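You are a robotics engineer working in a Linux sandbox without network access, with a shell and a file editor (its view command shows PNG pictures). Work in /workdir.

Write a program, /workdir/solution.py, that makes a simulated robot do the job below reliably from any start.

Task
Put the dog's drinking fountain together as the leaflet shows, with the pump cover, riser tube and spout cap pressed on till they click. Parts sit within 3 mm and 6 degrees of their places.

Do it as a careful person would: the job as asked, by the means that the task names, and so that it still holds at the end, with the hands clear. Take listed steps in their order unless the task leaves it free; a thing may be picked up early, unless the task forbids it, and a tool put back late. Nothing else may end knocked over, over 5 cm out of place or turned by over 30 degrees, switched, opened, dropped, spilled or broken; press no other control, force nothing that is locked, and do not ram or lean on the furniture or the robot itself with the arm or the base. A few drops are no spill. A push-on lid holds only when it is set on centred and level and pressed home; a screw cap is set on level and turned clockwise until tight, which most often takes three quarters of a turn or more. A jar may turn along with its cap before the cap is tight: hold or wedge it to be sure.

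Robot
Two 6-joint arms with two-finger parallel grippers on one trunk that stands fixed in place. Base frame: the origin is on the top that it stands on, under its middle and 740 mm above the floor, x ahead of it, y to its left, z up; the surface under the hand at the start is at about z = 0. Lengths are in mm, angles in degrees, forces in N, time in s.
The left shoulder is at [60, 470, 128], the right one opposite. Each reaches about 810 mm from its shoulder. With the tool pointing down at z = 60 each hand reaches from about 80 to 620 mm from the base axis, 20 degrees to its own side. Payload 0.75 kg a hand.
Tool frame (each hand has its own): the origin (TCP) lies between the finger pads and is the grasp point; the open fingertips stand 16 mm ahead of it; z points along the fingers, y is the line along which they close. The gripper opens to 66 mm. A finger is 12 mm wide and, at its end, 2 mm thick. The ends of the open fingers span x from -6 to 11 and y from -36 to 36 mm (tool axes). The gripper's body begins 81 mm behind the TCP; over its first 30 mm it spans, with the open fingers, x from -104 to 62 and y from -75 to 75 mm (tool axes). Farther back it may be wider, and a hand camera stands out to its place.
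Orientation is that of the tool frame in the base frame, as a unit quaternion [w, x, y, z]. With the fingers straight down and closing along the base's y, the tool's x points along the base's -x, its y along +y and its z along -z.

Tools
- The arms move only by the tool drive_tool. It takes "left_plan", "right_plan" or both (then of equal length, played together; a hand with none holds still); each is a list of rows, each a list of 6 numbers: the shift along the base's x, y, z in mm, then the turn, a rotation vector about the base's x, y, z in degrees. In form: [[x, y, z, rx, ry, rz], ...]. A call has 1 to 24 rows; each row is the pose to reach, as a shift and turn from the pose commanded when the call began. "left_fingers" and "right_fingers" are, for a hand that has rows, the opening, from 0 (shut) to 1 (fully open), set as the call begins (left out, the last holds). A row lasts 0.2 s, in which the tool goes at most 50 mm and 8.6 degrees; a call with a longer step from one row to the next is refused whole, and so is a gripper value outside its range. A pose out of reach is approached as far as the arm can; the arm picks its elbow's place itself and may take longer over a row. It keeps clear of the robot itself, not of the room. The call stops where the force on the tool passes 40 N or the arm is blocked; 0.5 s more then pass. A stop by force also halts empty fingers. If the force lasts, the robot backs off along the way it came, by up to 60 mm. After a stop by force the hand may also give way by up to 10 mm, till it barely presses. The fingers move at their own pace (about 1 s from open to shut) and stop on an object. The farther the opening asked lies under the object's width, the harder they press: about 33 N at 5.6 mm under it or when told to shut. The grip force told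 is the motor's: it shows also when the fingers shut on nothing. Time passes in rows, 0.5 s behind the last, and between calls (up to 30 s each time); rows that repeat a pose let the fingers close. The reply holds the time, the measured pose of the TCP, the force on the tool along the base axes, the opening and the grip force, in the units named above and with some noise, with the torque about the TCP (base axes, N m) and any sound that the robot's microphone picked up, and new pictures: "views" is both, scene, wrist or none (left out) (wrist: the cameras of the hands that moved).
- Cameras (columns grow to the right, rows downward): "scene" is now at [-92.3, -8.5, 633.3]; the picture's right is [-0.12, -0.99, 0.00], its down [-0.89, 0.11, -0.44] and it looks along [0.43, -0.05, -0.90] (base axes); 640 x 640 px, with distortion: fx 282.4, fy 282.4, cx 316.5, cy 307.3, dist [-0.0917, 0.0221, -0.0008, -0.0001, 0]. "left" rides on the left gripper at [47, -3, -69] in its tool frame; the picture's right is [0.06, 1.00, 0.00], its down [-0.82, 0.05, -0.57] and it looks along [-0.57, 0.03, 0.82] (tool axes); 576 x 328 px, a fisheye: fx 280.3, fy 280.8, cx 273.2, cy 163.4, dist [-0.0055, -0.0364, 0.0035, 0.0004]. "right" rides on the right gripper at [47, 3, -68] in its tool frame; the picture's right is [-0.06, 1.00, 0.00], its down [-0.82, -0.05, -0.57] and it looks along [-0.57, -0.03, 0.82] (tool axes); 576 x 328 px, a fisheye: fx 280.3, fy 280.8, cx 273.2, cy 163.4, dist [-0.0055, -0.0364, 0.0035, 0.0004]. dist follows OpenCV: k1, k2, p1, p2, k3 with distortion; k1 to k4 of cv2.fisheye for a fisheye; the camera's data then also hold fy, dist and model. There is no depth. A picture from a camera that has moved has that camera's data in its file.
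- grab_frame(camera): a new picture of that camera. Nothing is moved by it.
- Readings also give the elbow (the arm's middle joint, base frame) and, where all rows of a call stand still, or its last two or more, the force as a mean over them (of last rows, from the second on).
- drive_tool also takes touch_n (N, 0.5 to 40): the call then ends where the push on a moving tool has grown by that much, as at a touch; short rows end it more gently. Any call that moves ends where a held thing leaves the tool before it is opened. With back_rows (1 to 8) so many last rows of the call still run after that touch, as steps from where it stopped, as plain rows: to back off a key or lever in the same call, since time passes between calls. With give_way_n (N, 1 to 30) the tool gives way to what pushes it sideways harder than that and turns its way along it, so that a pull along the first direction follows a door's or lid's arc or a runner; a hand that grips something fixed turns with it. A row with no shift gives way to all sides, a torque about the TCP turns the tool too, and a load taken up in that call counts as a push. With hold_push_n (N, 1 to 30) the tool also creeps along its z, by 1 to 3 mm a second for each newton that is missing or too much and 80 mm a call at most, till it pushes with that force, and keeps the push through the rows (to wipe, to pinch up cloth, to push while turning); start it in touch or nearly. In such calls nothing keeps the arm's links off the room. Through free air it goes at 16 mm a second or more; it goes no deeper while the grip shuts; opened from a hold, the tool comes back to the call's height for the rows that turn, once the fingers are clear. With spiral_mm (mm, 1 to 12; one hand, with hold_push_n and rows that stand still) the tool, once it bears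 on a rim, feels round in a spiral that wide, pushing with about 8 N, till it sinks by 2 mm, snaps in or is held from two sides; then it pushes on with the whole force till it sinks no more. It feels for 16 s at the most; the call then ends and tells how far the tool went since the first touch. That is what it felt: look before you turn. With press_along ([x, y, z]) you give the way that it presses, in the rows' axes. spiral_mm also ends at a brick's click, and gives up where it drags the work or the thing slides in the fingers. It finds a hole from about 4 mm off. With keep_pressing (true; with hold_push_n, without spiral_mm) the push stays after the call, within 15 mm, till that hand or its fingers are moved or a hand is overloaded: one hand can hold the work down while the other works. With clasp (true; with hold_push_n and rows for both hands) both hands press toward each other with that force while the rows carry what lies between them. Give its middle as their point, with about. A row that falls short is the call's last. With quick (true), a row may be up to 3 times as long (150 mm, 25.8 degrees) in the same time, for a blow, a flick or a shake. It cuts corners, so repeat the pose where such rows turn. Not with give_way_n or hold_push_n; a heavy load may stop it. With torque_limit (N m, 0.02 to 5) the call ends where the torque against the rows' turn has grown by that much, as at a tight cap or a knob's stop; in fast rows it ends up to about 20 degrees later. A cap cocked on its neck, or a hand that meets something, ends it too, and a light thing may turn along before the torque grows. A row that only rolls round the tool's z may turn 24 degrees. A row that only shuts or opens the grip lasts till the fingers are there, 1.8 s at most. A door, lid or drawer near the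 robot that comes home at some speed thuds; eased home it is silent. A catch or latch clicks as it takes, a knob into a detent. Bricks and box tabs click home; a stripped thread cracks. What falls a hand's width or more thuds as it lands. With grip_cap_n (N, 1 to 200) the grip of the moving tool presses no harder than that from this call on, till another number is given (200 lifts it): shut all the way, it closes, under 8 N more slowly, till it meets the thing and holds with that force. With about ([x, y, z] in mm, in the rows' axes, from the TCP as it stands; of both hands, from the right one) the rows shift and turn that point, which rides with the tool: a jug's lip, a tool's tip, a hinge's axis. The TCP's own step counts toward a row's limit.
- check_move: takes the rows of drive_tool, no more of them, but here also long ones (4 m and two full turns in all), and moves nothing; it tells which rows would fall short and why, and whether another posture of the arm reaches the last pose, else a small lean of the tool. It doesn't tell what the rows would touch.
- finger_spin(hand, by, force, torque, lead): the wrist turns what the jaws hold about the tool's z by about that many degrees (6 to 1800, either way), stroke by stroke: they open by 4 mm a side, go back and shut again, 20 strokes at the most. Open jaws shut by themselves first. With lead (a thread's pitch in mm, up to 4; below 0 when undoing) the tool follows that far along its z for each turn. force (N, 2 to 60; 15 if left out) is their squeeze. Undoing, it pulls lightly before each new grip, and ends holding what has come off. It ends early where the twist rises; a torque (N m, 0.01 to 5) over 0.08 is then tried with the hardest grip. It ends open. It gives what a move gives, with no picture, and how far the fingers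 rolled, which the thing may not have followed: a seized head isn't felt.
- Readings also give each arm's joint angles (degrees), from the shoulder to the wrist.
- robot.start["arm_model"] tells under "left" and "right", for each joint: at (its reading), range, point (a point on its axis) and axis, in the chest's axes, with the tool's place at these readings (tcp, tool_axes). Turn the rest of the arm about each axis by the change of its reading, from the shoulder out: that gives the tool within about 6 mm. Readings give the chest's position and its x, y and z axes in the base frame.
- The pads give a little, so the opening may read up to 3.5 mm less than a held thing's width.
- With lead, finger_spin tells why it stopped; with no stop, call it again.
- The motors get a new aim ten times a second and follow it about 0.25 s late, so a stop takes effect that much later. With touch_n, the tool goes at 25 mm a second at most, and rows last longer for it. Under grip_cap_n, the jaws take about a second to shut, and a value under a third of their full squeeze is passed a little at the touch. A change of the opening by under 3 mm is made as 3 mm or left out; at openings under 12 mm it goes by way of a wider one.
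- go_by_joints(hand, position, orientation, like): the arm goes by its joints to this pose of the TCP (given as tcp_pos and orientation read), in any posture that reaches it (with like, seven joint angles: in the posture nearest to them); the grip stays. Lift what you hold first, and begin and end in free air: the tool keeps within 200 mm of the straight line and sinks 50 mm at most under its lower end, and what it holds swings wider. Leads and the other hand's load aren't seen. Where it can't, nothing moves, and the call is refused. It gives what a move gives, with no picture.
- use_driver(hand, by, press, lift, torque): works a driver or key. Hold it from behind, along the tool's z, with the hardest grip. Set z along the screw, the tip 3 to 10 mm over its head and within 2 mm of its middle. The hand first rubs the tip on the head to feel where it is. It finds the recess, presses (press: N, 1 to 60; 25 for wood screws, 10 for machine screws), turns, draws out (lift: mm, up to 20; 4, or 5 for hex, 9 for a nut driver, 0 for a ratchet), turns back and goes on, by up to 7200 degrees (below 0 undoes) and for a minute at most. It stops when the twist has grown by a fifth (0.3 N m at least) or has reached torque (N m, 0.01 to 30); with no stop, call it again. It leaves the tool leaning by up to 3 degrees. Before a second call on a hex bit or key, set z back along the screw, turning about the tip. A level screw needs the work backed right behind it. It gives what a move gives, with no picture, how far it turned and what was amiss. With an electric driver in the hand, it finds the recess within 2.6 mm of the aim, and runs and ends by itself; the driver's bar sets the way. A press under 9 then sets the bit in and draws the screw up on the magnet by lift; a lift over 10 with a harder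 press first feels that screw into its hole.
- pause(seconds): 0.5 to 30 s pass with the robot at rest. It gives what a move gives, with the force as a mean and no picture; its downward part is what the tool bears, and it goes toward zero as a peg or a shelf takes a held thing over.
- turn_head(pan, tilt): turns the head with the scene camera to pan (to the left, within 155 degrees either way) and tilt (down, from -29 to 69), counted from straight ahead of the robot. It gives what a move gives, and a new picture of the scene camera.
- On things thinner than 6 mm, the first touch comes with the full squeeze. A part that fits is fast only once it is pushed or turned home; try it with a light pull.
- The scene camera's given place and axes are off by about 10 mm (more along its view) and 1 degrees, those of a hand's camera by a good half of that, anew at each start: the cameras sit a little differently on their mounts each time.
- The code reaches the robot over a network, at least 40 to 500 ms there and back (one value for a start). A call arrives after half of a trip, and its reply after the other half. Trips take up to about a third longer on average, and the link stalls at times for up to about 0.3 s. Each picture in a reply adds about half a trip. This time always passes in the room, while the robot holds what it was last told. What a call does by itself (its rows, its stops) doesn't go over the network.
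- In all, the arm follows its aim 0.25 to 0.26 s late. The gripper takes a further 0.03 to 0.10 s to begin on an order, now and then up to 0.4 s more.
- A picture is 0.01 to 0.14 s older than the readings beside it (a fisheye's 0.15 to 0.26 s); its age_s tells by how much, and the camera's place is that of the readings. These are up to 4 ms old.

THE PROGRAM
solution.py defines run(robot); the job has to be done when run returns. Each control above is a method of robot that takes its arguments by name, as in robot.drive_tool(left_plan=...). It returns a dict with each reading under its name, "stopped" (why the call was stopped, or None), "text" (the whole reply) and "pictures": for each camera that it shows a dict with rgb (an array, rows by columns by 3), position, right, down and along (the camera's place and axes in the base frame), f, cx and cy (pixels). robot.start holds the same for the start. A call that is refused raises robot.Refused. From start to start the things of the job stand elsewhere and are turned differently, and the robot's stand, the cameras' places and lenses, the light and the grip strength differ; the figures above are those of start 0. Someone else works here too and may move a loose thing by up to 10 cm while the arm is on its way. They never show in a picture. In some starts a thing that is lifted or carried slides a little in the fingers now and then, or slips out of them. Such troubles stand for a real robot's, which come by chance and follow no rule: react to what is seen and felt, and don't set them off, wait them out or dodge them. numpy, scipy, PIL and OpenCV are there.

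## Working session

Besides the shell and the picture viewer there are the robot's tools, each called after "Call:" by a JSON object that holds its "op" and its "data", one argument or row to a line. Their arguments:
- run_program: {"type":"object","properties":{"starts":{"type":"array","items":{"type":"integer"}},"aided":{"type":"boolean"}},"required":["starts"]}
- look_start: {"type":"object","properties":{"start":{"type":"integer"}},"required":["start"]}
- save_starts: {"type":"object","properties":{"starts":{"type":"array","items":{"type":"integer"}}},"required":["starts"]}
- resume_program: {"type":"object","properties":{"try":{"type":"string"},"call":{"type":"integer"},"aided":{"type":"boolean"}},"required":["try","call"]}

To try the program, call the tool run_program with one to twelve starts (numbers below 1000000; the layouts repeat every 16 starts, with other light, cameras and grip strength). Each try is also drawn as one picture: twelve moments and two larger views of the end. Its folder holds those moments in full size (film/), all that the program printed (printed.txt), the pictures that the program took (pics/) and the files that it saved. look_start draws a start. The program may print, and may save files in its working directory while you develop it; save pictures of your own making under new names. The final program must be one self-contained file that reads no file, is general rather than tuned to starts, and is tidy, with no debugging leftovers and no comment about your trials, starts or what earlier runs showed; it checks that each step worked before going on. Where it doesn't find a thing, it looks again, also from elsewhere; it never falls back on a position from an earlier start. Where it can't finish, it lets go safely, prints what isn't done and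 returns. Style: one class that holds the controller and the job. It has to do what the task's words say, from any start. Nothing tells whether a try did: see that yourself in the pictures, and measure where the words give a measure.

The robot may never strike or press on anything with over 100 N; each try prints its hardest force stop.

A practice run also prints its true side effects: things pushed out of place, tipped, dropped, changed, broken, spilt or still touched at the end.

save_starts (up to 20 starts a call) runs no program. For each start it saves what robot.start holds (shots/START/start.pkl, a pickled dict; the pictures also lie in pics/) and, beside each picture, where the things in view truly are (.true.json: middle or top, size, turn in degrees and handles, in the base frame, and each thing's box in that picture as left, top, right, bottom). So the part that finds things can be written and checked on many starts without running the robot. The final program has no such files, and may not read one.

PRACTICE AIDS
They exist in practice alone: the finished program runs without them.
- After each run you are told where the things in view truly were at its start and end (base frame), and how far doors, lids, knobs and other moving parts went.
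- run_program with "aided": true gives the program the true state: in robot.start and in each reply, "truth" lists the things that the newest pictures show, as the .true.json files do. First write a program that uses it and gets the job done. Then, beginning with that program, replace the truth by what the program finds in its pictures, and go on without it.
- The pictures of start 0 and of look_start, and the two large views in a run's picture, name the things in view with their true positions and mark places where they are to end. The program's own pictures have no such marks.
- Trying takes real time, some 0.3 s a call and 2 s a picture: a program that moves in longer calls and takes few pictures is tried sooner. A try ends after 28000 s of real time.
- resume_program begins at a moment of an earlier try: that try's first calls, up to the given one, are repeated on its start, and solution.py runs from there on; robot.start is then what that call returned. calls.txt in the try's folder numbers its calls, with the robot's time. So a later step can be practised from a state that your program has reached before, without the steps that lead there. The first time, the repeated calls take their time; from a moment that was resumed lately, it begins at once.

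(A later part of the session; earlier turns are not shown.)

```bash
cd /workdir; cat src/a_kit.py src/b_kin.py
```

```text
"""Put the dog's drinking fountain together with two arms and their cameras.

Every part is a solid of revolution, so it is found by its colour and measured by
fitting its outline to the edges in a picture.  The same measurements calibrate the
arms, whose readings are off by millimetres and degrees.  Lengths are in mm, angles in
degrees.  A pose is a pair (position, rotation matrix); a part's origin is the middle
of its foot.
"""
from types import SimpleNamespace

import cv2
import numpy as np
from scipy.spatial.transform import Rotation

# ---------------------------------------------------------------------------- the kit


def kind(name, colour, core, grip, profile, creases, rough=0.1, squeeze=0.0):
    """A kind of part.

    core: radius, bottom and top of the cylinder that shows its colour.
    grip: its width, the height of the fingertips on it, and its waist, to turn it over by.
    profile: its section as (radius, height) corners; creases: those that show as edges.
    rough: how far its radius may look off.  squeeze: the opening to ask for when gripping it.
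    """
    profile = np.array(profile, float)
    return SimpleNamespace(name=name, colour=colour, core=core, profile=profile, creases=creases,
                           width=grip[0], grip_height=grip[1], waist=grip[2], rough=rough,
                           squeeze=squeeze, radius=profile[:, 0].max(), height=profile[:, 1].max(),
                           wide=profile[:, 0].max() > 50)


BASIN = kind("basin", "blue", (95, 25, 95), (0, 0, 0),
             [(0, 0), (98, 0), (106, 104), (100.7, 104), (99.3, 74.7), (92.2, 74.7), (83.8, 5.7),
              (24.9, 5.7), (24.9, 14.5), (21.9, 14.5), (20.8, 11), (20.8, 5.7), (0, 5.7)],
             [2, 3, 4, 5, 6, 8, 9])
# The basin as it shows when its inside is covered.
RIM = kind("basin", "blue", BASIN.core, (0, 0, 0),
           [(0, 0), (98, 0), (106, 104), (100.7, 104), (0, 104)], [2, 3])
PUMP = kind("pump", "black", (18, 8, 36), (40, 17, 21),
            [(0, 0), (20, 0), (20, 27), (20, 29), (20, 40), (16.2, 40), (16.2, 43), (15.2, 44),
             (13.6, 44), (13.6, 40), (9, 40), (7.5, 38.5), (7.5, 20), (0, 20)],
            [1, 2, 3, 4, 6, 8, 10, 11])
IMPELLER = kind("impeller", "red", (10, 21, 29), (23, 22, 24),
                [(0, 0), (6.5, 0), (6.5, 18), (12, 18), (11.7, 30.4), (3, 32), (0, 32)],
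                [1, 3, 4], rough=0.8)
COVER = kind("pump cover", "grey", (17, 5, 16), (40, 4, 8),
             [(16.3, 0), (20, 0), (20, 16), (18, 18), (6, 18), (6, 31), (5, 32), (3.7, 32),
              (3.7, 15), (16.3, 15)],
             [0, 1, 2, 3, 4, 7])
FOAM = kind("foam sleeve", "yellow", (27, 6, 26), (58, 10, 15),
            [(21, 0), (29, 0), (29, 30), (22, 30), (21, 28)], [0, 1, 2, 3], rough=0.6, squeeze=55.5)
RISER = kind("riser tube", "white", (7, 12, 60), (18, 36, 37),
             [(6, 0), (9.1, 0), (9.1, 72.5), (7.5, 74), (6, 74)], [0, 1, 2, 4])
TRAY = kind("filter tray", "white", (93, 5, 11), (32, 13, 18),
            [(9.5, 0), (97, 0), (97, 11), (16, 11), (16, 24), (9.5, 24)], [1, 2, 4, 5])
FILTER = kind("carbon filter", "green", (25, 4, 14), (52, 7, 9),
              [(0, 0), (26, 0), (26, 16.2), (24.5, 18), (21.9, 18), (0, 18)], [1, 2, 4])
LID = kind("steel lid", "grey", (102, 3, 6), (41, 7.5, 12),
           [(9.4, 0), (99, 0), (99, 3), (106, 3), (106, 6.3), (94, 6.3), (89.2, 3), (82.6, 3),
            (69.7, 3), (20.6, 3.2), (20.6, 15.6), (17.6, 20.3), (9.4, 20.3)],
           [3, 4, 5, 6, 7, 8, 9, 10, 11, 12])
CAP = kind("spout cap", "orange", (17, 4, 16), (38, 4, 9),
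           [(9.2, 0), (19, 0), (19, 17.5), (16, 23), (3.7, 26), (3.7, 20), (9.2, 20)], [0, 1, 2, 3, 4])


def step(part, seat, depth, guided, tilt, pad, clicks=False, stop=0.0):
    """A step of the leaflet.

    seat: the height of the part's foot in the end.  depth: how far it slides in to get there;
    guided: from how far above it can't miss any more; stop: how far above it is let go.
    tilt: how far the hand may tilt.  pad: the opening and height at which fingertips meet its top.
    """
    return SimpleNamespace(part=part, seat=seat, depth=depth, guided=guided, tilt=tilt, pad=pad,
                           clicks=clicks, stop=stop)


STEPS = [step(PUMP, 6.7, 9.3, 8, 15, (26, 44)),
         step(IMPELLER, 28.7, 18, 13, 10, (0, 32)),
         step(COVER, 46.7, 4, 4, 10, (22, 18), clicks=True),
         step(FOAM, 16.0, 49, 42, 15, (48, 30), stop=35),
         step(RISER, 65.0, 14, 8, 10, (10, 74), clicks=True),
         step(TRAY, 75.0, 64, 25, 35, (24, 24)),
         step(FILTER, 78.0, 8, 6.5, 15, (42, 18)),
         step(FILTER, 78.0, 8, 6.5, 15, (42, 18)),
         step(LID, 100.3, 39, 15, 20, (24, 20)),
         step(CAP, 127.0, 12, 7, 10, (10, 25.5), clicks=True)]
# The tray's pockets lie this far from its axis; the holes in their floors show where.
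POCKET_OFFSET, POCKET_FLOOR, BASIN_FLOOR = 55.0, 3.2, 5.7
POCKET_HOLES = np.array([(radius * np.cos(a), radius * np.sin(a), 0) for radius, count in ((8, 6), (16.8, 12))
                         for a in np.arange(count) * 2 * np.pi / count])
# The leaflet is a board that leans back from its front edge.
LEAFLET_WIDTH, LEAFLET_DEPTH, LEAFLET_HEIGHT, LEAFLET_LEAN = 420.0, 193.0, 265.0, 33.0
# The robot's own head pole and arm bases as columns: x, y, radius, top.
COLUMNS = np.array([(0, 0, 52, 55), (0, 0, 38, 120), (0, 0, 30, 700),
                    (60, 470, 105, 25), (60, 470, 75, 170), (-40, 470, 70, 80),
                    (60, -470, 105, 25), (60, -470, 75, 170), (-40, -470, 70, 80)])

# ------------------------------------------------------------------- poses and the arms

HANDS = ("left", "right")
SHOULDER = {"left": np.array([60.0, 470.0, 128.0]), "right": np.array([60.0, -470.0, 128.0])}
UPPER_ARM, FOREARM, HAND, ELBOW_KINK = 305.9, 300.0, 200.0, 11.3
JOINT_RANGE = np.array([(-160, -98, 34, -100, 12, -166), (160, 66, 170, 100, 122, 166)])
# Friction lets each joint trail its command by about PLAY; STIFFNESS is in N m a degree.
PLAY = np.array([0.15, 1.0, 0.75, 0.1, 0.3, 0.1])
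STIFFNESS = np.array([0.75, 3.4, 3.3, 0.18, 0.65, 0.18])
UP, FINGERTIPS = np.array([0.0, 0.0, 1.0]), np.array([2.5, 0.0, 13.0])
# Corners of a shut finger in the tool frame: the near edge's root and tip, the tip's
# inner corners, the far edge's root; then further points of its bulk.
FINGER = np.array([(16.8, 22.1, -30), (7.2, 3.1, 16), (7.2, -0.14, 16), (-2.15, -0.14, 16),
                   (-19.1, 4.6, -30), (-36, 6, -70), (20, 36, -42), (22, 46, -58)])
# Spread of an arm's errors: joint zeros, sag under gravity, base shift and lean, tool offset.
ARM_SPREAD = np.array([2.5] * 6 + [1.0] * 3 + [8.0] * 3 + [0.5] * 2 + [1.5] * 3 + [0.5] * 3)
HEAD_SPREAD = np.array([1e-3] * 14 + [10.0, 10.0, 20.0] + [1.2] * 3)


def turn(vector):
    """The matrix of a rotation vector."""
    return Rotation.from_rotvec(vector, degrees=True).as_matrix()


def turn_between(start, end):
    """The rotation vector that takes one orientation to another."""
    return Rotation.from_matrix(end @ start.T).as_rotvec(degrees=True)


def spin(axis, angles):
    """Rotation matrices about the x (0), y (1) or z (2) axis."""
    angles = np.radians(angles)
    i, j = (axis + 1) % 3, (axis + 2) % 3
    out = np.zeros(np.shape(angles) + (3, 3))
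    out[..., axis, axis] = 1
    out[..., i, i] = out[..., j, j] = np.cos(angles)
    out[..., j, i] = np.sin(angles)
    out[..., i, j] = -np.sin(angles)
    return out


def unit(vectors):
    return vectors / (np.linalg.norm(vectors, axis=-1, keepdims=True) + 1e-12)


def compose(outer, inner):
    return outer[0] + outer[1] @ inner[0], outer[1] @ inner[1]


def relative(frame, pose):
    return frame[1].T @ (pose[0] - frame[0]), frame[1].T @ pose[1]


def upright(position):
    return np.array(position, float), np.eye(3)


def raised(pose, height):
    return pose[0] + height * UP, pose[1]


def angle_between(first, second):
    return np.degrees(np.arccos(np.clip((unit(first) * unit(second)).sum(-1), -1, 1)))


def lean(pose):
    """The angle between a pose's z axis and the vertical."""
    return angle_between(pose[1][:, 2], UP)


def facing(yaw, tilt):
    """Fingers down, the camera looking towards yaw, the fingertips leaning that way by tilt."""
    return spin(2, yaw) @ spin(1, np.negative(tilt)) @ np.diag([-1.0, 1.0, -1.0])


def heading_of(vector):
    return np.degrees(np.arctan2(vector[1], vector[0]))


def joints_for(hand, pose):
    """The joint angles (..., 6) that give tool poses, with the arm stretched if too far."""
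    position, rotation = pose
    x, y, z = np.moveaxis(position - HAND * rotation[..., 2] - SHOULDER[hand], -1, 0)
    cosine = (x * x + y * y + z * z - UPPER_ARM ** 2 - FOREARM ** 2) / (2 * UPPER_ARM * FOREARM)
    bend = np.arccos(np.clip(cosine, -1, 1))
    rise = (np.arctan2(z, np.hypot(x, y))
            + np.arctan2(FOREARM * np.sin(bend), UPPER_ARM + FOREARM * np.cos(bend)))
    waist, bend, rise = np.degrees([np.arctan2(y, x), bend, rise])
    rest = (spin(2, waist) @ spin(1, bend - rise)).swapaxes(-1, -2) @ (rotation[..., ::-1] * [1, 1, -1])
    wrist = np.degrees([np.arctan2(rest[..., 1, 0], -rest[..., 2, 0]),
                        np.arccos(np.clip(rest[..., 0, 0], -1, 1)),
                        np.arctan2(rest[..., 0, 1], rest[..., 0, 2])])
    return np.stack([waist, 90 - rise - ELBOW_KINK, bend + ELBOW_KINK, *wrist], -1)


def within_range(joints):
    return ((joints > JOINT_RANGE[0]) & (joints < JOINT_RANGE[1])).all(-1)


def tool_pose(hand, joints):
    """The tool poses that joint angles (..., 6) give."""
    frame = spin(2, joints[..., 0]) @ spin(1, joints[..., 1] + ELBOW_KINK - 90)
    position = SHOULDER[hand] + UPPER_ARM * frame[..., 0]
    frame = frame @ spin(1, joints[..., 2] - ELBOW_KINK)
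    position = position + FOREARM * frame[..., 0]
    frame = frame @ spin(0, joints[..., 3]) @ spin(1, joints[..., 4]) @ spin(0, joints[..., 5])
    return position + HAND * frame[..., 0], frame[..., ::-1] * [-1, 1, 1]


def true_tool_pose(hand, joints, errors):
    """Where the fingers truly are at these joint readings, given the arm's errors."""
    upper = joints[..., 1] + ELBOW_KINK - 90
    fore = joints[..., 1] + joints[..., 2] - 90
    upper, fore, tool = np.cos(np.radians([upper, fore, fore + joints[..., 4]]))
    joints = joints + errors[:6]
    joints[..., 1] += errors[6] * (0.6 * upper + 0.35 * fore + 0.08 * tool)
    joints[..., 2] += errors[7] * (0.8 * fore + 0.2 * tool)
    joints[..., 4] += errors[8] * tool
    position, rotation = tool_pose(hand, joints)
    foot, stand = SHOULDER[hand] * [1, 1, 0], spin(0, errors[12]) @ spin(1, errors[13])
    pose = (position - foot) @ stand.T + foot + errors[9:12], stand @ rotation
    return compose(pose, (errors[14:17], turn(errors[17:])))


def body_points():
    """Points on the side of the gripper's body that faces the table, in the tool frame."""
    points = [(x, y, -81) for x in (-30, 0, 35) for y in np.linspace(-75, 75, 9)]
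    points += [(x, y, z) for x in (-55, -80, -104) for y in (-30, 0, 30) for z in (-81, -130)]
    points += [(x, y, -60) for x in (45, 62) for y in (-22, 0, 22)]
    points += [(x, y, -115) for x in (-30, 35) for y in (-75, 75)] + [(62, 0, -110)]
    points += [(45 * np.cos(a), 45 * np.sin(a), z) for a in np.arange(8) * np.pi / 4
               for z in (-160, -225)]
    return np.array(points, float)


def finger_points(opening):
    """Points along the outer edges of both fingers, in the tool frame."""
    points = []
    for tip, root in ((FINGER[1], FINGER[0]), (FINGER[3] + [0, 3, 0], FINGER[4] + [0, 12, 0])):
        edge = tip + np.outer(np.linspace(0, 1.5, 7), root - tip) + [0, opening / 2, 0]
        points += [edge, edge * [1, -1, 1]]
    return np.vstack(points)


def resting(part, place, pitch, heading):
    """The pose of a part that rests with its waist above a place, tipped by pitch towards heading."""
    rotation = spin(2, heading) @ spin(1, pitch)
    lowest = (part.profile @ [-abs(rotation[2, 0]), rotation[2, 2]]).min()
    return place - part.waist * rotation[:, 2] * [1, 1, 0] - lowest * UP, rotation


def grip_pose(part, pose, yaw, tilt, turning):
    """The tool poses that hold a part with this pose, by its waist if it is to be turned over."""
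    rotation, slant = facing(yaw, tilt), np.radians(tilt)
    height = part.grip_height + 3 * np.cos(slant) + 4.7 * np.abs(np.sin(slant))
    height = np.where(turning, part.waist, height)
    return pose[0] + np.multiply.outer(height, pose[1][:, 2]) - rotation @ FINGERTIPS, rotation
```

```bash
cd /workdir; cat src/c_vision.py
```

```text
# ----------------------------------------------------------------------------- pictures


def project(lens, points):
    """The pixels of points given in the camera's frame."""
    x, y, z = np.moveaxis(points, -1, 0)
    k = lens["dist"]
    if lens["model"] == "fisheye":
        radius = np.hypot(x, y) + 1e-9
        angle = np.minimum(np.arctan2(radius, z), 1.45)
        a2 = angle * angle
        gain = angle * (1 + a2 * (k[0] + a2 * (k[1] + a2 * (k[2] + a2 * k[3])))) / radius
        x, y = x * gain, y * gain
    else:
        z = np.maximum(z, 0.5 * np.hypot(x, y) + 1e-9)
        x, y = x / z, y / z
        r2 = x * x + y * y
        gain = 1 + r2 * (k[0] + r2 * (k[1] + r2 * k[4]))
        x, y = (x * gain + 2 * k[2] * x * y + k[3] * (r2 + 2 * x * x),
                y * gain + 2 * k[3] * x * y + k[2] * (r2 + 2 * y * y))
    return np.stack([lens["f"] * x + lens["cx"], lens["fy"] * y + lens["cy"]], -1)


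def sample(image, pixels):
    """The values of an image at pixels (..., 2); zero outside it."""
    grid = pixels.reshape(-1, pixels.shape[-2], 2).astype(np.float32)
    values = cv2.remap(image, grid, None, cv2.INTER_LINEAR)
    return values.reshape(pixels.shape[:-1] + image.shape[2:])


def tone_of(rgb):
    """A picture smoothed and with its shadows lifted, for finding edges."""
    return cv2.GaussianBlur(16 * np.sqrt(rgb.astype(np.float32) + 4), (0, 0), 0.8)


def colours_of(rgb, view):
    """A mask for each colour of the kit; greys are judged against the wood near them."""
    smooth = cv2.GaussianBlur(rgb.astype(np.float32), (0, 0), 0.9)
    warm = np.log((smooth[..., 0] + 8) / (smooth[..., 1] + 8))
    cool = np.log((smooth[..., 2] + 8) / (smooth[..., 1] + 8))
    light = smooth.max(2)
    wood = (view > 0) & (warm > 0.08) & (warm < 0.33) & (cool < -0.16) & (cool > -0.45)
    usual = np.median(light[wood if wood.sum() > 500 else view > 0])
    nearby = [cv2.blur((values * wood).astype(np.float32), (61, 61)) for values in (light, 1)]
    light = light / ((nearby[0] + 0.08 * usual) / (nearby[1] + 0.08))
    plain = (np.abs(warm + 0.04) < 0.17) & (np.abs(cool - 0.04) < 0.17) & (cool - warm > -0.17)
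    masks = {"blue": (warm < -0.25) & (cool > 0.12),
             "green": (warm < -0.13) & (warm + cool < -0.3) & (cool < -0.08),
             "yellow": (cool < -0.48) & (warm > -0.08) & (warm < 0.3),
             "red": (warm > 0.5) & (cool > -0.33),
             "orange": (warm > 0.36) & (cool < -0.48),
             "white": plain & (light > 1.25),
             "grey": plain & (light > 0.42) & (light < 2.0),
             "black": plain & (light < 0.6)}
    return {name: 255 * mask.astype(np.uint8) for name, mask in masks.items()}


def normals_at(lens, points, tangents):
    """The pixels of points on curves, and the curves' normals in the picture."""
    pixels = project(lens, points)
    along = unit(project(lens, points + 0.1 * tangents) - pixels)
    return pixels, along[:, ::-1] * [-1, 1]


def nearest_edges(tone, pixels, normals, reach, rising=False):
    """How far along its normal each pixel's most likely edge lies, and how strong it is."""
    steps = np.arange(-reach - 1, reach + 1.01, 0.5)
    line = pixels[:, None] + normals[:, None] * steps[:, None]
    side = (normals[:, ::-1] * [-1.5, 1.5])[:, None]
    values = sum(sample(tone, line + k * side) for k in (-1, 0, 1)) / 3
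    change = values[:, 3:-1] - values[:, 1:-3]
    slope = np.maximum(change.sum(2), 0) / 1.7 if rising else np.linalg.norm(change, axis=2)
    steps = steps[3:-3]
    before, here, after = slope[:, :-2], slope[:, 1:-1], slope[:, 2:]
    peak = (here >= before) & (here > after) & (here > 3)
    merit = peak * np.sqrt(here) * np.exp(-0.5 * (steps / (0.6 * reach)) ** 2)
    best = np.arange(len(pixels)), merit.argmax(1)
    bend = np.minimum(before[best] - 2 * here[best] + after[best], -1e-6)
    offset = steps[best[1]] + np.clip(0.25 * (before[best] - after[best]) / bend, -0.5, 0.5)
    return offset, here[best] * peak[best]


def finger_edges(opening):
    """Points and tangents of the outline of both fingers, in the tool frame."""
    points, tangents = [], []
    for side in (1, -1):
        corners = (FINGER + [0, opening / 2, 0]) * [1, side, 1]
        for i, shares in ((0, np.linspace(0.1, 0.97, 30)), (2, np.linspace(0.2, 0.8, 8)),
                          (3, np.linspace(0.04, 0.8, 30))):
            edge = corners[i + 1] - corners[i]
            points.append(corners[i] + shares[:, None] * edge)
            tangents.append(np.tile(side * unit(edge), (len(shares), 1)))
    return np.vstack(points), np.vstack(tangents)


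def fit_mount(lens, tone, mount, opening):
    """Where a hand's camera sits on the tool, from the outline of the dark fingers."""
    points, tangents = finger_edges(opening)

    def seen_from(change):
        position, rotation = compose(mount, (change[:3], turn(change[3:])))
        return normals_at(lens, (points - position) @ rotation, tangents @ rotation)

    across = np.stack(np.meshgrid(*[np.arange(-16.0, 16.1)] * 2, [0.0]), -1).reshape(-1, 1, 3)
    normals, grey, best = seen_from(np.zeros(6))[1], tone.max(2), (-np.inf, None)
    for depth in range(-39, 40, 3):
        shifts = across + [0, 0, depth]
        pixels = project(lens, (points - mount[0]) @ mount[1] - shifts)
        contrast = sample(grey, pixels + 4 * normals) - sample(grey, pixels - 4 * normals)
        merit = np.clip(contrast, -40, 40).mean(1)
        if merit.max() > best[0]:
            best = merit.max(), shifts[merit.argmax(), 0]
    change, spread = np.r_[best[1], 0, 0, 0], np.array([5, 5, 12, 0.5, 0.5, 0.5])
    for reach in (8, 6, 4, 3, 2, 2, 2):
        pixels, normals = seen_from(change)
        offset, strength = nearest_edges(tone, pixels, normals, reach, rising=True)
        slopes = np.stack([((seen_from(change + 0.01 * step)[0] - pixels) * normals).sum(1) * 100
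                           for step in np.eye(6)], 1)
        weight = 2 * np.minimum(strength / 10, 1) / (1 + (3 * offset / reach) ** 2)
        change = change + np.linalg.solve((slopes.T * weight) @ slopes + np.diag(spread ** -2),
                                          (slopes.T * weight) @ offset - change / spread ** 2)
    return compose(mount, (change[:3], turn(change[3:])))


def open_view(lens, shape, mount, opening):
    """A mask of the pixels that show the room: inside the lens and clear of the fingers."""
    mask = np.zeros(shape[:2], np.uint8)
    if mount is None:
        mask[4:-4, 4:-4] = 1
        return mask
    cv2.circle(mask, (shape[1] // 2, shape[0] // 2), round(0.475 * shape[1]), 1, -1)
    for side in (1, -1):
        corners = ((FINGER + [0, opening / 2, 0]) * [1, side, 1] - mount[0]) @ mount[1]
        flat = corners[:, :2] / np.maximum(corners[:, 2:], 5)
        hull = cv2.convexHull(flat.astype(np.float32))[:, 0]
        ring = np.vstack([np.linspace(a, b, 24) for a, b in zip(hull, np.roll(hull, -1, 0))])
        cv2.fillPoly(mask, [project(lens, np.c_[ring, np.ones(len(ring))]).round().astype(int)], 0)
    return cv2.erode(mask, np.ones((7, 7), np.uint8), borderValue=0)


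def hidden(profile, points, eye):
    """Which points a solid of revolution hides from an eye; all in the solid's frame."""
    rays = eye - points
    rise = np.where(np.abs(rays[:, 2:]) < 1e-3, 1e-3, rays[:, 2:])
    r0, z0 = profile.T
    dr, dz = (np.roll(profile, -1, 0) - profile).T
    t0, t1 = (z0 - points[:, 2:]) / rise, dz / rise
    x0, y0 = points[:, :1] + t0 * rays[:, :1], points[:, 1:2] + t0 * rays[:, 1:2]
    x1, y1 = t1 * rays[:, :1], t1 * rays[:, 1:2]
    a, b, c = x1 * x1 + y1 * y1 - dr * dr, x0 * x1 + y0 * y1 - r0 * dr, x0 * x0 + y0 * y0 - r0 * r0
    a = np.where(np.abs(a) < 1e-9, 1e-9, a)
    square = b * b - a * c
    share = (-b + np.sqrt(np.maximum(square, 0)) * [[[1]], [[-1]]]) / a
    t = t0 + share * t1
    clear = 0.6 / np.linalg.norm(rays, axis=1, keepdims=True)
    return ((square > 0) & (share >= 0) & (share <= 1) & (t > clear) & (t < 1)).any((0, 2))


def outline(part, eye):
    """Points and tangents of the creases and silhouettes that an eye sees, in the part's frame."""
    profile, towards = part.profile, np.arctan2(eye[1], eye[0])
    spacing = max(np.linalg.norm(eye) / 110, part.radius / 30)
    points, tangents = [], []
    for radius, height in profile[part.creases]:
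        count = max(12, int(2 * np.pi * radius / spacing))
        angles = towards + np.arange(count) * 2 * np.pi / count
        cos, sin = np.cos(angles), np.sin(angles)
        points.append(np.c_[radius * cos, radius * sin, np.full(count, height)])
        tangents.append(np.c_[-sin, cos, np.zeros(count)])
    for start, (dr, dz) in zip(profile, np.roll(profile, -1, 0) - profile):
        if dz < 3.5:
            continue
        cosine = (start[0] - dr / dz * (start[1] - eye[2])) / (np.hypot(eye[0], eye[1]) + 1e-6)
        if abs(cosine) < 0.98:
            count = max(2, int(dz / spacing))
            radius, height = (start + np.outer((np.arange(count) + 0.5) / count, (dr, dz))).T
            for angle in towards + np.arccos(cosine) * np.array([1, -1]):
                cos, sin = np.cos(angle), np.sin(angle)
                points.append(np.c_[radius * cos, radius * sin, height])
                tangents.append(np.tile(unit(np.array([dr * cos, dr * sin, dz])), (count, 1)))
    points, tangents = np.vstack(points), np.vstack(tangents)
    seen = ~hidden(profile, points, eye)
    return points[seen], tangents[seen]


def in_view(shot, points, screens):
    """Which points (camera frame) a picture shows, past the (part, pose) pairs in screens."""
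    seen = sample(shot.open, project(shot.lens, points)) > 0
    for part, (position, rotation) in screens:
        if seen.any():
            seen[seen] = ~hidden(part.profile, (points[seen] - position) @ rotation,
                                 -position @ rotation)
    return seen


def visible_outline(shot, part, pose, screens):
    """The outline that a picture shows (camera frame), and its share of the whole outline."""
    position, rotation = pose
    points, tangents = outline(part, -position @ rotation)
    points, tangents = points @ rotation.T + position, tangents @ rotation.T
    seen = in_view(shot, points, screens)
    return points[seen], tangents[seen], seen.mean()


def core_points(part, pose):
    radius, bottom, top = part.core
    ring = spin(2, np.arange(0, 360, 30))[:, :, 0] * radius
    points = np.vstack([ring * size + height * UP for size in (0.7, 1) for height in (bottom, top)])
    return points @ pose[1].T + pose[0]


def colour_share(shot, part, pose, screens):
    """How much of what a picture shows of a part's core has the part's colour."""
    points = core_points(part, pose)
    points = points[in_view(shot, points, screens)]
    if len(points) < 4:
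        return 0.0
    return np.mean(sample(shot.colours[part.colour], project(shot.lens, points)) > 127)


def outline_merit(shot, part, pose, screens, shifts, step):
    """How much contrast a part's outline meets after each of these shifts, which lie step apart."""
    points, tangents, _ = visible_outline(shot, part, pose, screens)
    if len(points) < 12:
        return np.zeros(len(shifts))
    pick = slice(None, None, len(points) // 120 + 1)
    points, normals = points[pick], normals_at(shot.lens, points[pick], tangents[pick])[1]
    pixels = project(shot.lens, (points + shifts[:, None]).astype(np.float32))
    width = max(1.0, 0.7 * step * shot.lens["f"] / np.linalg.norm(pose[0])) * normals
    tone = tone_for(shot, part)
    contrast = np.linalg.norm(sample(tone, pixels + width) - sample(tone, pixels - width), axis=2)
    return (np.sqrt(np.minimum(contrast, 60)) * sample(shot.open, pixels)).mean(1)


def search_outline(shot, part, pose, screens, reach):
    """The pose, shifted by up to reach, at which the outline meets most edges."""
    middle = pose[0] + pose[1][:, 2] * part.height / 2
    distance = np.linalg.norm(middle)
    across = unit(np.cross(middle, [0, 1, 0]))
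    axes = np.array([across, np.cross(unit(middle), across), unit(middle)])
    step = max(1.3 * distance / shot.lens["f"], reach / 14)
    steps = np.arange(-round(reach / step), round(reach / step) + 1) * step
    depth_step = step * distance / max(part.radius, part.height / 2)
    depths = np.arange(-int(reach / depth_step), int(reach / depth_step) + 1) * depth_step
    shifts = np.stack(np.meshgrid(steps, steps, depths), -1).reshape(-1, 3) @ axes
    merit = outline_merit(shot, part, pose, screens, shifts, step) + 1e-6
    merit *= 1 - 0.1 * np.minimum((shifts ** 2).sum(1) / reach ** 2, 2)
    return pose[0] + shifts[merit.argmax()], pose[1]


def fill_vanes(rgb, red):
    """A picture in which the gaps between the impeller's vanes are painted red."""
    rgb = rgb.copy()
    count, blobs = cv2.connectedComponents(cv2.dilate(red, np.ones((5, 5), np.uint8)))
    pixels, blobs = np.argwhere(red)[:, ::-1].astype(np.int32), blobs[red > 0]
    for blob in np.flatnonzero(np.bincount(blobs, minlength=count) >= 20):
        cv2.fillConvexPoly(rgb, cv2.convexHull(pixels[blobs == blob]), (190, 20, 20))
    return rgb


def tone_for(shot, part):
    return shot.filled if part is IMPELLER else shot.tone


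def pose_change(start, end):
    """From one pose of a round part to another: the shift, and the lean about start's x and y."""
    axis = np.einsum("...ij,...i->...j", start[1], end[1][..., 2])
    return np.concatenate([end[0] - start[0], np.degrees(axis[..., 1::-1] * [-1, 1])], -1)


def changed(pose, change):
    """The pose of a round part after such a change."""
    return pose[0] + change[:3], pose[1] @ turn([change[3], change[4], 0])


def fit_outline(shot, part, guess, screens, within, trust, rough):
    """Fit a part's outline to a picture's edges, within so far of a guess in the camera's frame.

    trust is the inverse covariance (5 x 5) of the guess; rough tells that its axis is in doubt.
    The result holds the fitted pose, how well the edges bear it out, and what the edges alone
    say (offset, root).
    """
    pose, tone = search_outline(shot, part, guess, screens, within), tone_for(shot, part)
    for reach in (8, 6, 5, 4, 3, 2.5, 2, 2) if rough else (5, 4, 3, 2.5, 2, 2):
        points, tangents, _ = visible_outline(shot, part, pose, screens)
        if len(points) < 12:
            return None
        pixels, normals = normals_at(shot.lens, points, tangents)
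        offset, strength = nearest_edges(tone, pixels, normals, reach)
        moves = [np.broadcast_to(axis, points.shape) for axis in np.eye(3)]
        moves += [np.radians(np.cross(pose[1][:, i], points - pose[0])) for i in (0, 1)]
        slopes = ((project(shot.lens, points + 0.01 * np.array(moves)) - pixels) * normals).sum(2).T * 100
        change, pull = np.zeros(5), trust @ pose_change(pose, guess)
        for scale in (reach / 2, reach / 3, reach / 4):
            miss = offset - slopes @ change
            weight = 2 * np.minimum(strength / 12, 1) ** 2 / (1 + (miss / scale) ** 2)
            normal, push = (slopes.T * weight) @ slopes, (slopes.T * weight) @ offset
            change = np.linalg.solve(normal + trust, push + pull)
        pose = changed(pose, change)
    distance = np.linalg.norm(pose[0])
    pixel, ray = distance / shot.lens["f"], unit(pose[0])
    bias = np.diag([(0.3 * pixel) ** 2 + (part.rough / 3) ** 2] * 3
                   + [0.15 ** 2 + (15 * (pixel + 2 * part.rough) / part.radius) ** 2] * 2)
    bias[:3, :3] += np.outer(ray, ray) * (distance * (part.rough + 0.3 * pixel) / part.radius) ** 2
    normal = normal + 1e-4 * np.eye(5)
    root = np.linalg.inv(np.linalg.cholesky(np.linalg.inv(normal) + bias))
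    support = np.mean((np.abs(offset - slopes @ change) < 1) & (strength > 4))
    return SimpleNamespace(pose=pose, support=support, colour=colour_share(shot, part, pose, screens),
                           length=len(points), root=root, offset=np.linalg.solve(normal, push) - change)
```

```bash
cd /workdir; cat src/d_map.py
```

```text
# ------------------------------------------------------------------------------ the job

CELL = 4.0
TABLE = np.stack(np.meshgrid(np.arange(-120, 780, CELL), np.arange(-720, 720, CELL), indexing="ij"), -1)
# Where the right hand looks at the table from: x, y, z, yaw, tilt.  The left hand mirrors it.
SURVEY = [(300, -300, 230, 60, 10), (430, -270, 230, 90, 0), (330, -240, 200, 100, -10),
          (140, -250, 220, 80, 0), (200, -300, 230, -10, 0), (260, -420, 230, 10, 0)]
PARKING = (250, -470, 220, 0, 0)
TILTS = np.arange(-55.0, 56, 5)
# The line from a hand's camera that passes just under its fingertips.
SIGHT = unit(np.array([-0.33, 0.0, 1.0]))
# The ways in which a part that has fallen may rest: pitch and heading.
RESTS = [(0, 0), (180, 0)] + [(pitch, heading) for pitch in (74, 90, 135) for heading in range(0, 360, 15)]
SAFE_GAP, RELAY_COST, ATTEMPTS = 22.0, 4.0, 14


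def lift_off(part):
    """How far above its grip the open hand is clear of a part and has a good view of it."""
    return max(part.height - part.grip_height + 18, 40)


def entry_height(step):
    """How far above its seat a part is clear of the fountain."""
    return max(BASIN.height - step.seat, step.depth) + 14


def carry(picks, puts, further=0.0):
    """The cheapest pair of stances with the same hand and the same grip."""
    plans = [SimpleNamespace(cost=pick.cost + puts[grip].cost + further, pick=pick, put=puts[grip])
             for grip, pick in picks.items() if grip in puts]
    return min(plans, key=lambda plan: plan.cost, default=SimpleNamespace(cost=np.inf))


def station(hand, x, y, z, yaw, tilt):
    side = 1 if hand == "right" else -1
    return np.array([x, side * y, z], float), facing(side * yaw, tilt)


def given_pose(picture):
    left, _, right = np.linalg.svd(np.c_[picture["right"], picture["down"], picture["along"]])
    return np.array(picture["position"], float), left @ right


def new_thing(part, pose, seated=False):
    """A part at rest.  While it stands upright, every sighting refines its place."""
    return SimpleNamespace(part=part, position=pose[0], rotation=pose[1], expected=pose[0], seated=seated,
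                           spread=np.array([40, 40, 2.0 if pose[0][2] else 0.05]))


def pose_of(thing):
    return thing.position, thing.rotation


def extent(thing):
    """The column that a thing takes up: x, y, radius, top."""
    part, axis = thing.part, thing.rotation[:, 2]
    half, slant = part.height / 2, np.hypot(axis[0], axis[1])
    x, y, z = thing.position + half * axis
    return x, y, np.hypot(part.radius, slant * half), z + abs(axis[2]) * half + slant * part.radius


def levelled(part, pose, like, eye):
    """A pose slid along the line of sight until the part's waist is as high as in another pose."""
    waist, wanted = [place + part.waist * axes[:, 2] - eye for place, axes in (pose, like)]
    return pose[0] + waist * (wanted[2] / waist[2] - 1), pose[1]


def level_shifts(reach, step):
    """A grid of shifts along the table."""
    steps = np.arange(-(reach // step), reach // step + 1) * step
    shifts = np.stack(np.meshgrid(steps, steps, [0.0]), -1).reshape(-1, 3)
    return shifts[aside(shifts) <= reach]


def aside(offset):
    """The length of an offset's level part."""
    return np.hypot(offset[..., 0], offset[..., 1])


class Mishap(Exception):
    """Something did not go as planned."""


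class FountainJob:
    """The controller and the job."""

    def __init__(self, robot):
        self.robot = robot
        self.reply, self.readings = robot.start, dict(robot.start)
        self.errors = {camera: np.zeros(20) for camera in HANDS + ("scene",)}
        self.mount = {hand: relative(self.read_pose(hand), given_pose(robot.start["pictures"][hand]))
                      for hand in HANDS}
        self.command = {hand: self.joints(hand) for hand in HANDS}
        self.load, self.parked = dict.fromkeys(HANDS), dict.fromkeys(HANDS, False)
        self.things, self.sightings, self.leaflet = [], [], None
        self.pocket, self.lost_at, self.blocked = np.array([POCKET_OFFSET, 0, 0]), None, []
        self.clicks, self.done, self.random = 0, 0, np.random.default_rng(0)
        self.recent, self.misplaced = [], False

    # ---- readings and pictures

    def take(self, reply):
        """Keep a reply's readings, and count the push fits that snap home or pop off."""
        self.reply = reply
        self.readings.update(reply)
        heard = str(reply.get("heard"))
        self.clicks = max(self.clicks + heard.count("snap") + heard.count("click") - heard.count("pop"), 0)
        return reply

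    def read_pose(self, hand):
        w, x, y, z = self.readings[hand + "_orientation"]
        return (np.array(self.readings[hand + "_tcp_pos"], float),
                Rotation.from_quat([x, y, z, w]).as_matrix())

    def joints(self, hand):
        return joints_for(hand, self.read_pose(hand))

    def tool(self, hand):
        return true_tool_pose(hand, self.joints(hand), self.errors[hand])

    def opening(self, hand):
        return self.readings[hand + "_opening"]

    def push(self, hand):
        return self.readings[hand + "_force"][2]

    def shot(self, camera, reply):
        """A reply's picture with all that is needed to place and search it."""
        lens = reply["pictures"][camera]
        shot = SimpleNamespace(camera=camera, lens=lens, rgb=lens["rgb"], tone=tone_of(lens["rgb"]))
        if camera == "scene":
            position, rotation = given_pose(lens)
            shot.state, shot.opening = np.r_[position, rotation.ravel()], None
        else:
            shot.state, shot.opening = self.joints(camera), self.opening(camera)
        return self.mask(shot)

    def mask(self, shot):
        shot.open = open_view(shot.lens, shot.rgb.shape, self.mount.get(shot.camera), shot.opening)
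        shot.colours = colours_of(shot.rgb, shot.open)
        shot.filled = tone_of(fill_vanes(shot.rgb, shot.colours["red"] * shot.open))
        return shot

    def camera_poses(self, camera, states, errors):
        if camera == "scene":
            given = states[..., :3], states[..., 3:].reshape(states.shape[:-1] + (3, 3))
            return compose(given, (errors[14:17], turn(errors[17:])))
        return compose(true_tool_pose(camera, states, errors), self.mount[camera])

    def eye(self, shot):
        return self.camera_poses(shot.camera, shot.state, self.errors[shot.camera])

    # ---- the map of the table

    def calibrate(self):
        """Fit the errors of arms and cameras, and the places of the things, to all sightings."""
        things = list({id(seen.thing): seen.thing for seen in self.sightings}.values())
        column = {id(thing): 60 + 3 * i for i, thing in enumerate(things)}
        spread = np.concatenate([ARM_SPREAD, ARM_SPREAD, HEAD_SPREAD] + [t.spread for t in things])
        for tolerance in (400, 100, 12, 12, 12):
            now = np.concatenate(list(self.errors.values()) + [t.position - t.expected for t in things])
            normal, push = np.diag(spread ** -2), -now / spread ** 2
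            for i, camera in enumerate(self.errors):
                group = [seen for seen in self.sightings if seen.camera == camera]
                for seen, miss, slopes in zip(group, *self.misses(camera, group)):
                    first = column[id(seen.thing)]
                    index = np.r_[20 * i:20 * i + 20, first:first + 3]
                    weighted = slopes.T / (1 + miss @ miss / tolerance)
                    normal[np.ix_(index, index)] += weighted @ slopes
                    push[index] -= weighted @ miss
            change = np.linalg.solve(normal, push)
            for camera, step in zip(self.errors, change[:60].reshape(3, 20)):
                self.errors[camera] = self.errors[camera] + step
            for thing, step in zip(things, change[60:].reshape(-1, 3)):
                thing.position = thing.position + step

    def misses(self, camera, group):
        """How far one camera's sightings lie from the map, in their spreads, and the slopes."""
        if not group:
            return [], []
        states, places, positions, rotations, roots, offsets = map(np.array, zip(
            *[(s.state, s.thing.position, *s.fit.pose, s.fit.root, s.fit.offset) for s in group]))

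        def miss(change):
            eyes, axes = self.camera_poses(camera, states, self.errors[camera] + change[:20])
            poses = np.einsum("nji,nj->ni", axes, places + change[20:] - eyes), axes.swapaxes(1, 2)
            return np.einsum("nij,nj->ni", roots, pose_change((positions, rotations), poses) - offsets)

        now = miss(np.zeros(23))
        return now, np.stack([(miss(1e-3 * step) - now) * 1e3 for step in np.eye(23)], -1)

    def screens(self, shot, ignoring=None):
        """The things that may hide others in a picture, posed in its camera's frame."""
        eye = self.eye(shot)
        poses = [(t.part, relative(eye, pose_of(t))) for t in self.things if t is not ignoring]
        load = self.load.get(shot.camera)
        if load is not None and load is not ignoring:
            poses.append((load.part, relative(self.mount[shot.camera], load.pose)))
        return poses

    def evidence(self, shots, part):
        """For each cell of the table, how much the pictures look as if the part stood there."""
        radius, bottom, top = part.core
        span = int((radius + 22) / CELL)
        distance = CELL * np.hypot(*np.mgrid[-span:span + 1, -span:span + 1])
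        kernels = [distance <= radius, (distance > radius + 10) & (distance <= radius + 22)]
        kernels = [(kernel / kernel.sum()).astype(np.float32) for kernel in kernels]
        coloured, visible = np.zeros((2,) + TABLE.shape[:2], np.float32)
        for shot in shots:
            position, rotation = self.eye(shot)
            for height in (bottom, top):
                cells = np.dstack([TABLE, np.full(TABLE.shape[:2], height)])
                pixels = project(shot.lens, ((cells - position) @ rotation).astype(np.float32))
                weight = sample(shot.open, pixels) * self.unscreened(position, cells, part)
                coloured += weight * (sample(shot.colours[part.colour], pixels) > 127)
                visible += weight
        core, ring = [cv2.filter2D(coloured, -1, kernel) / (cv2.filter2D(visible, -1, kernel) + 0.3)
                      for kernel in kernels]
        return (core - ring) * self.standing_room(TABLE, 0.6 * part.radius)

    def unscreened(self, eye, points, part):
        """Which points are not hidden behind the basin or the leaflet."""
        rays, clear = eye - points, np.ones(points.shape[:-1], bool)
        for basin in self.find_all(BASIN) if part is not BASIN else []:
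            offset = basin.position[:2] - points[..., :2]
            share = np.clip((offset * rays[..., :2]).sum(-1) / ((rays[..., :2] ** 2).sum(-1) + 1e-6),
                            0, (BASIN.height - points[..., 2]) / rays[..., 2])
            clear &= np.linalg.norm(offset - share[..., None] * rays[..., :2], axis=-1) > BASIN.radius
        if self.leaflet is not None:
            for share in np.linspace(0.0, 0.7, 8):
                clear &= self.leaflet_distance(points + share * rays) > 0
        return clear

    def leaflet_distance(self, points):
        x, y, z = np.moveaxis((points - self.leaflet[0]) @ self.leaflet[1], -1, 0)
        slope = np.radians(LEAFLET_LEAN)
        return np.maximum.reduce([z * np.sin(slope) - x * np.cos(slope), x - LEAFLET_DEPTH,
                                  np.abs(y) - LEAFLET_WIDTH / 2, z - LEAFLET_HEIGHT])

    def ground(self, places):
        """The height of what a part would rest on at these places: the table, or the fountain."""
        top = self.wide_parts()[-1]
        level = BASIN_FLOOR if top.part is BASIN else top.position[2] + POCKET_FLOOR
        return np.where(self.in_basin(places), level, 0.0)

    def standing_room(self, places, room):
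        """Which places (x, y) are on the table and have this much room from all that is known."""
        free = (np.abs(places[..., 0] - 340) < 370) & (np.abs(places[..., 1]) < 620)
        for x, y, radius, _ in [*COLUMNS, *map(extent, self.things)]:
            free &= np.hypot(places[..., 0] - x, places[..., 1] - y) > radius + room
        if self.leaflet is not None:
            free &= self.leaflet_distance(np.insert(places, 2, 0, axis=-1)) > room
        return free

    def candidates(self, shots, part, count):
        """The likeliest places of a part on the table, with their evidence."""
        evidence, found = self.evidence(shots, part), []
        while len(found) < count and evidence.max() > 0.1:
            place = TABLE[np.unravel_index(evidence.argmax(), evidence.shape)]
            found.append((np.r_[place, 0.0], evidence.max()))
            evidence[np.linalg.norm(TABLE - place, axis=2) < part.radius + 20] = 0
        return found

    def shows(self, shot, thing):
        """Whether a picture should show enough of a thing to measure it."""
        pose = relative(self.eye(shot), pose_of(thing))
        points, _, share = visible_outline(shot, thing.part, pose, self.screens(shot, thing))
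        return share > 0.3 or (thing.part.wide and len(points) > 70 and aside(pose[0]) < 150)

    def sight(self, shot, thing, reach=5.0, doubt=0.7, least_colour=0.15):
        """Measure a thing in a picture, within reach of its place and doubt of its axis."""
        if not self.shows(shot, thing):
            return None
        eye, screens = self.eye(shot), self.screens(shot, thing)
        spread = np.diag([reach ** 2] * 3 + [doubt ** 2] * 2)
        spread[:3, :3] -= np.outer(eye[1][2], eye[1][2]) * max(reach ** 2 - (3 * doubt) ** 2, 0)
        for part in (BASIN, RIM) if thing.part is BASIN else (thing.part,):
            fit = fit_outline(shot, part, relative(eye, pose_of(thing)), screens, reach,
                              np.linalg.inv(spread), rough=doubt > 2)
            if fit and fit.support > 0.48 - 0.12 * part.rough and (part.wide or fit.colour >= least_colour):
                pose = compose(eye, fit.pose)
                return SimpleNamespace(camera=shot.camera, state=shot.state, thing=thing, fit=fit, pose=pose,
                                       level=levelled(part, pose, pose_of(thing), eye[0]))
        return None

    def find_all(self, part):
        return [thing for thing in self.things if thing.part is part]

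    def in_basin(self, places):
        return aside(places - self.find_all(BASIN)[0].position) < BASIN.radius - 6

    def fountain(self):
        """The basin and what is in it."""
        return [thing for thing in self.things
                if thing.part is BASIN or (self.in_basin(thing.position) and thing.position[2] > 1)]

    def wide_parts(self):
        """The parts that tell where the fountain is, from the bottom up."""
        return self.find_all(BASIN) + [thing for thing in self.things if thing.seated and thing.part.wide]

    def forget(self, thing):
        self.things = [other for other in self.things if other is not thing]

    def move(self, thing, position):
        """Note that a thing has moved sideways; the fountain moves as a whole."""
        shift = (position - thing.position) * [1, 1, 0]
        for thing in self.fountain() if thing.seated or thing.part is BASIN else [thing]:
            before = SimpleNamespace(**vars(thing))
            for seen in self.sightings:
                seen.thing = before if seen.thing is thing else seen.thing
            thing.position, thing.expected = thing.position + shift, thing.expected + shift

    def observe(self, shot, thing):
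        """Measure a thing in a new picture and refine the map by it.  Tell whether it is there."""
        tipped = lean(pose_of(thing)) > 1
        seen = self.sight(shot, thing, 5.0, 4.0 if tipped else 0.7)
        self.note("observe", thing, seen, shot)
        if seen and tipped:
            thing.position, thing.rotation = seen.level
        elif seen:
            if aside(seen.level[0] - thing.position) > (5 if thing.seated else 3):
                self.move(thing, seen.level[0])
            self.sightings.append(seen)
            self.calibrate()
        return seen is not None

    def discover(self, shots, part):
        """Put the best supported place of an upright part on the map, if there is one."""
        best = 0.0, None, []
        for place, evidence in self.candidates(shots, part, 4):
            thing = new_thing(part, upright(place))
            seen = [s for s in (self.sight(shot, thing, 12.0) for shot in shots) if s]
            if seen:
                thing.position = np.median([s.pose[0] for s in seen], 0) * [1, 1, 0]
                seen = [s for s in seen if np.linalg.norm(s.pose[0] - thing.position) < 6]
                merit = evidence * sum(s.fit.support - 0.35 for s in seen)
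                best = max(best, (merit, thing, seen), key=lambda entry: entry[0])
        if best[1] is not None:
            self.things.append(best[1])
            self.sightings += best[2]

    def likely_rests(self, shots, part, place, reach):
        """For each way to rest, the part's likeliest pose near a place; the best first."""
        places = place + level_shifts(reach, 2.0)
        places = places[self.leaflet_distance(places) > part.radius]
        for twin in self.find_all(part):
            places = places[aside(places - twin.position) > part.radius]
        places[:, 2] = self.ground(places)
        eyes, middle, found = [self.eye(shot) for shot in shots], np.median(places, 0), []
        for pitch, heading in RESTS[:1] if part.wide else RESTS:
            pose, merit = resting(part, middle, pitch, heading), 0
            for shot, eye in zip(shots, eyes):
                shifts, seen = (places - middle) @ eye[1], relative(eye, pose)
                core = project(shot.lens, core_points(part, seen) + shifts[:, None])
                merit = merit + (outline_merit(shot, part, seen, [], shifts, 2.0)
                                 + sample(shot.colours[part.colour], core).mean(1) / 128)
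            found.append((merit.max(), (pose[0] + places[merit.argmax()] - middle, pose[1])))
        return [pose for _, pose in sorted(found, key=lambda entry: -entry[0])]

    def identify(self, shots, part, poses):
        """Put a part on the map with that one of these poses which all pictures bear out best."""
        best = 0.0, None
        for pose in poses:
            thing = new_thing(part, pose)
            seen = [self.sight(shot, thing, 5.0, 1.0 if lean(pose) % 180 < 1 else 6.0) for shot in shots]
            if all(seen) and np.linalg.norm(seen[0].level[0] - seen[-1].level[0]) < 8:
                merit = sum((s.fit.support - 0.35) * (0.5 + s.fit.colour) * s.fit.length ** 0.5 for s in seen)
                self.note("guess", merit, pose, seen)
                if lean(pose) % 180 < 1:
                    pose = np.r_[np.mean([s.level[0][:2] for s in seen], 0), pose[0][2]], pose[1]
                else:
                    pose = changed(pose, np.mean([pose_change(pose, s.level) for s in seen], 0))
                best = max(best, (merit * (1.1 if lean(pose) < 1 else 1), pose), key=lambda entry: entry[0])
        if best[1] is None:
            return None
        self.things.append(new_thing(part, best[1]))
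        return self.things[-1]

    def find_pocket(self, shot):
        """Find a free pocket of the tray by the holes in its floor.  Tell whether there is one."""
        tray, eye, yaws = self.find_all(TRAY)[0], self.eye(shot), np.arange(0, 360, 0.25)
        holes = POCKET_HOLES + [POCKET_OFFSET, 0, POCKET_FLOOR]
        ring = np.array([(0, 0, 0), (3.8, 0, 0), (-3.8, 0, 0), (0, 3.8, 0), (0, -3.8, 0)])
        points = tray.position + (holes + ring[:, None])[:, None] @ spin(2, yaws).swapaxes(1, 2)
        pixels = project(shot.lens, (points - eye[0]) @ eye[1])
        values, shown = sample(shot.tone[..., 1].copy(), pixels), sample(shot.open, pixels).min(0)
        merit = (np.clip(values[1:].min(0) - values[0], 0, 20) * shown).sum(1)
        self.note("pocket", yaws[merit.argmax()], merit.max(), np.roll(merit, 720)[merit.argmax()], np.median(merit))
        if merit.max() < 60:
            return False
        self.pocket = spin(2, yaws[merit.argmax()])[:, 0] * POCKET_OFFSET
        for other in self.find_all(FILTER):
            if other.seated:
                other.position = tray.position - self.pocket + POCKET_FLOOR * UP
        return True

    def find_leaflet(self, shots):
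        """Place the leaflet by its pale margin: roughly in the last picture, finely in all."""
        slope = np.array([np.tan(np.radians(LEAFLET_LEAN)), 0, 1])
        inside = [(0, y, 0) + 5 * slope for y in np.linspace(-200, 200, 21)]
        outside = [(-7, y, 0) for y in np.linspace(-200, 200, 21)]
        for side in (-1, 1):
            for height in np.linspace(10, 130, 8):
                inside.append((0, side * (LEAFLET_WIDTH / 2 - 5), 0) + height * slope)
                outside.append((0, side * (LEAFLET_WIDTH / 2 + 7), 0) + height * slope)
        middle = np.array([540.0, 0, 0])
        for group, reach, step in ((shots[-1:], (160, 400), 4), (shots, (20, 20), 2)):
            shifts = np.meshgrid(*[np.arange(-r, r + 1, step) for r in reach], [0])
            places, best = middle + np.stack(shifts, -1).reshape(-1, 1, 3), -np.inf
            for yaw in np.arange(-12, 13, step / 2):
                merit, points = 0, places + np.vstack([inside, outside]) @ spin(2, yaw).T
                for shot in group:
                    position, rotation = self.eye(shot)
                    pixels = project(shot.lens, (points - position) @ rotation)
                    pale, dark = np.split(sample(shot.tone[..., 2].copy(), pixels), 2, 1)
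                    shown = np.multiply(*np.split(sample(shot.open, pixels), 2, 1))
                    merit = merit + (np.clip(pale - dark, -30, 60) * shown).sum(1)
                if merit.max() > best:
                    best, middle = merit.max(), places[merit.argmax(), 0]
                    self.leaflet = middle, spin(2, yaw)

    def build_map(self, shots):
        """Calibrate on the big parts, each picture searched by itself; then find the rest."""
        self.things, self.leaflet = [], None
        for hand in HANDS:
            own = [shot for shot in shots if shot.camera == hand]
            self.mount[hand] = fit_mount(own[0].lens, np.mean([shot.tone for shot in own], 0),
                                         self.mount[hand], own[-1].opening)
            for shot in own:
                self.mask(shot)
        for part in (BASIN, TRAY, LID):
            for place, _ in self.candidates(shots, part, 1):
                self.things.append(new_thing(part, upright(place)))
        for reach, doubt in ((45.0, 4.0), (20.0, 2.1), (6.0, 1.0)):
            seen = (self.sight(shot, thing, reach, doubt) for shot in shots for thing in self.things)
            self.sightings = [s for s in seen if s]
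            self.calibrate()
        self.find_leaflet(shots)
        for part in (CAP, IMPELLER, FOAM, FILTER, FILTER, RISER, COVER, PUMP):
            self.discover(shots, part)
        self.calibrate()
```

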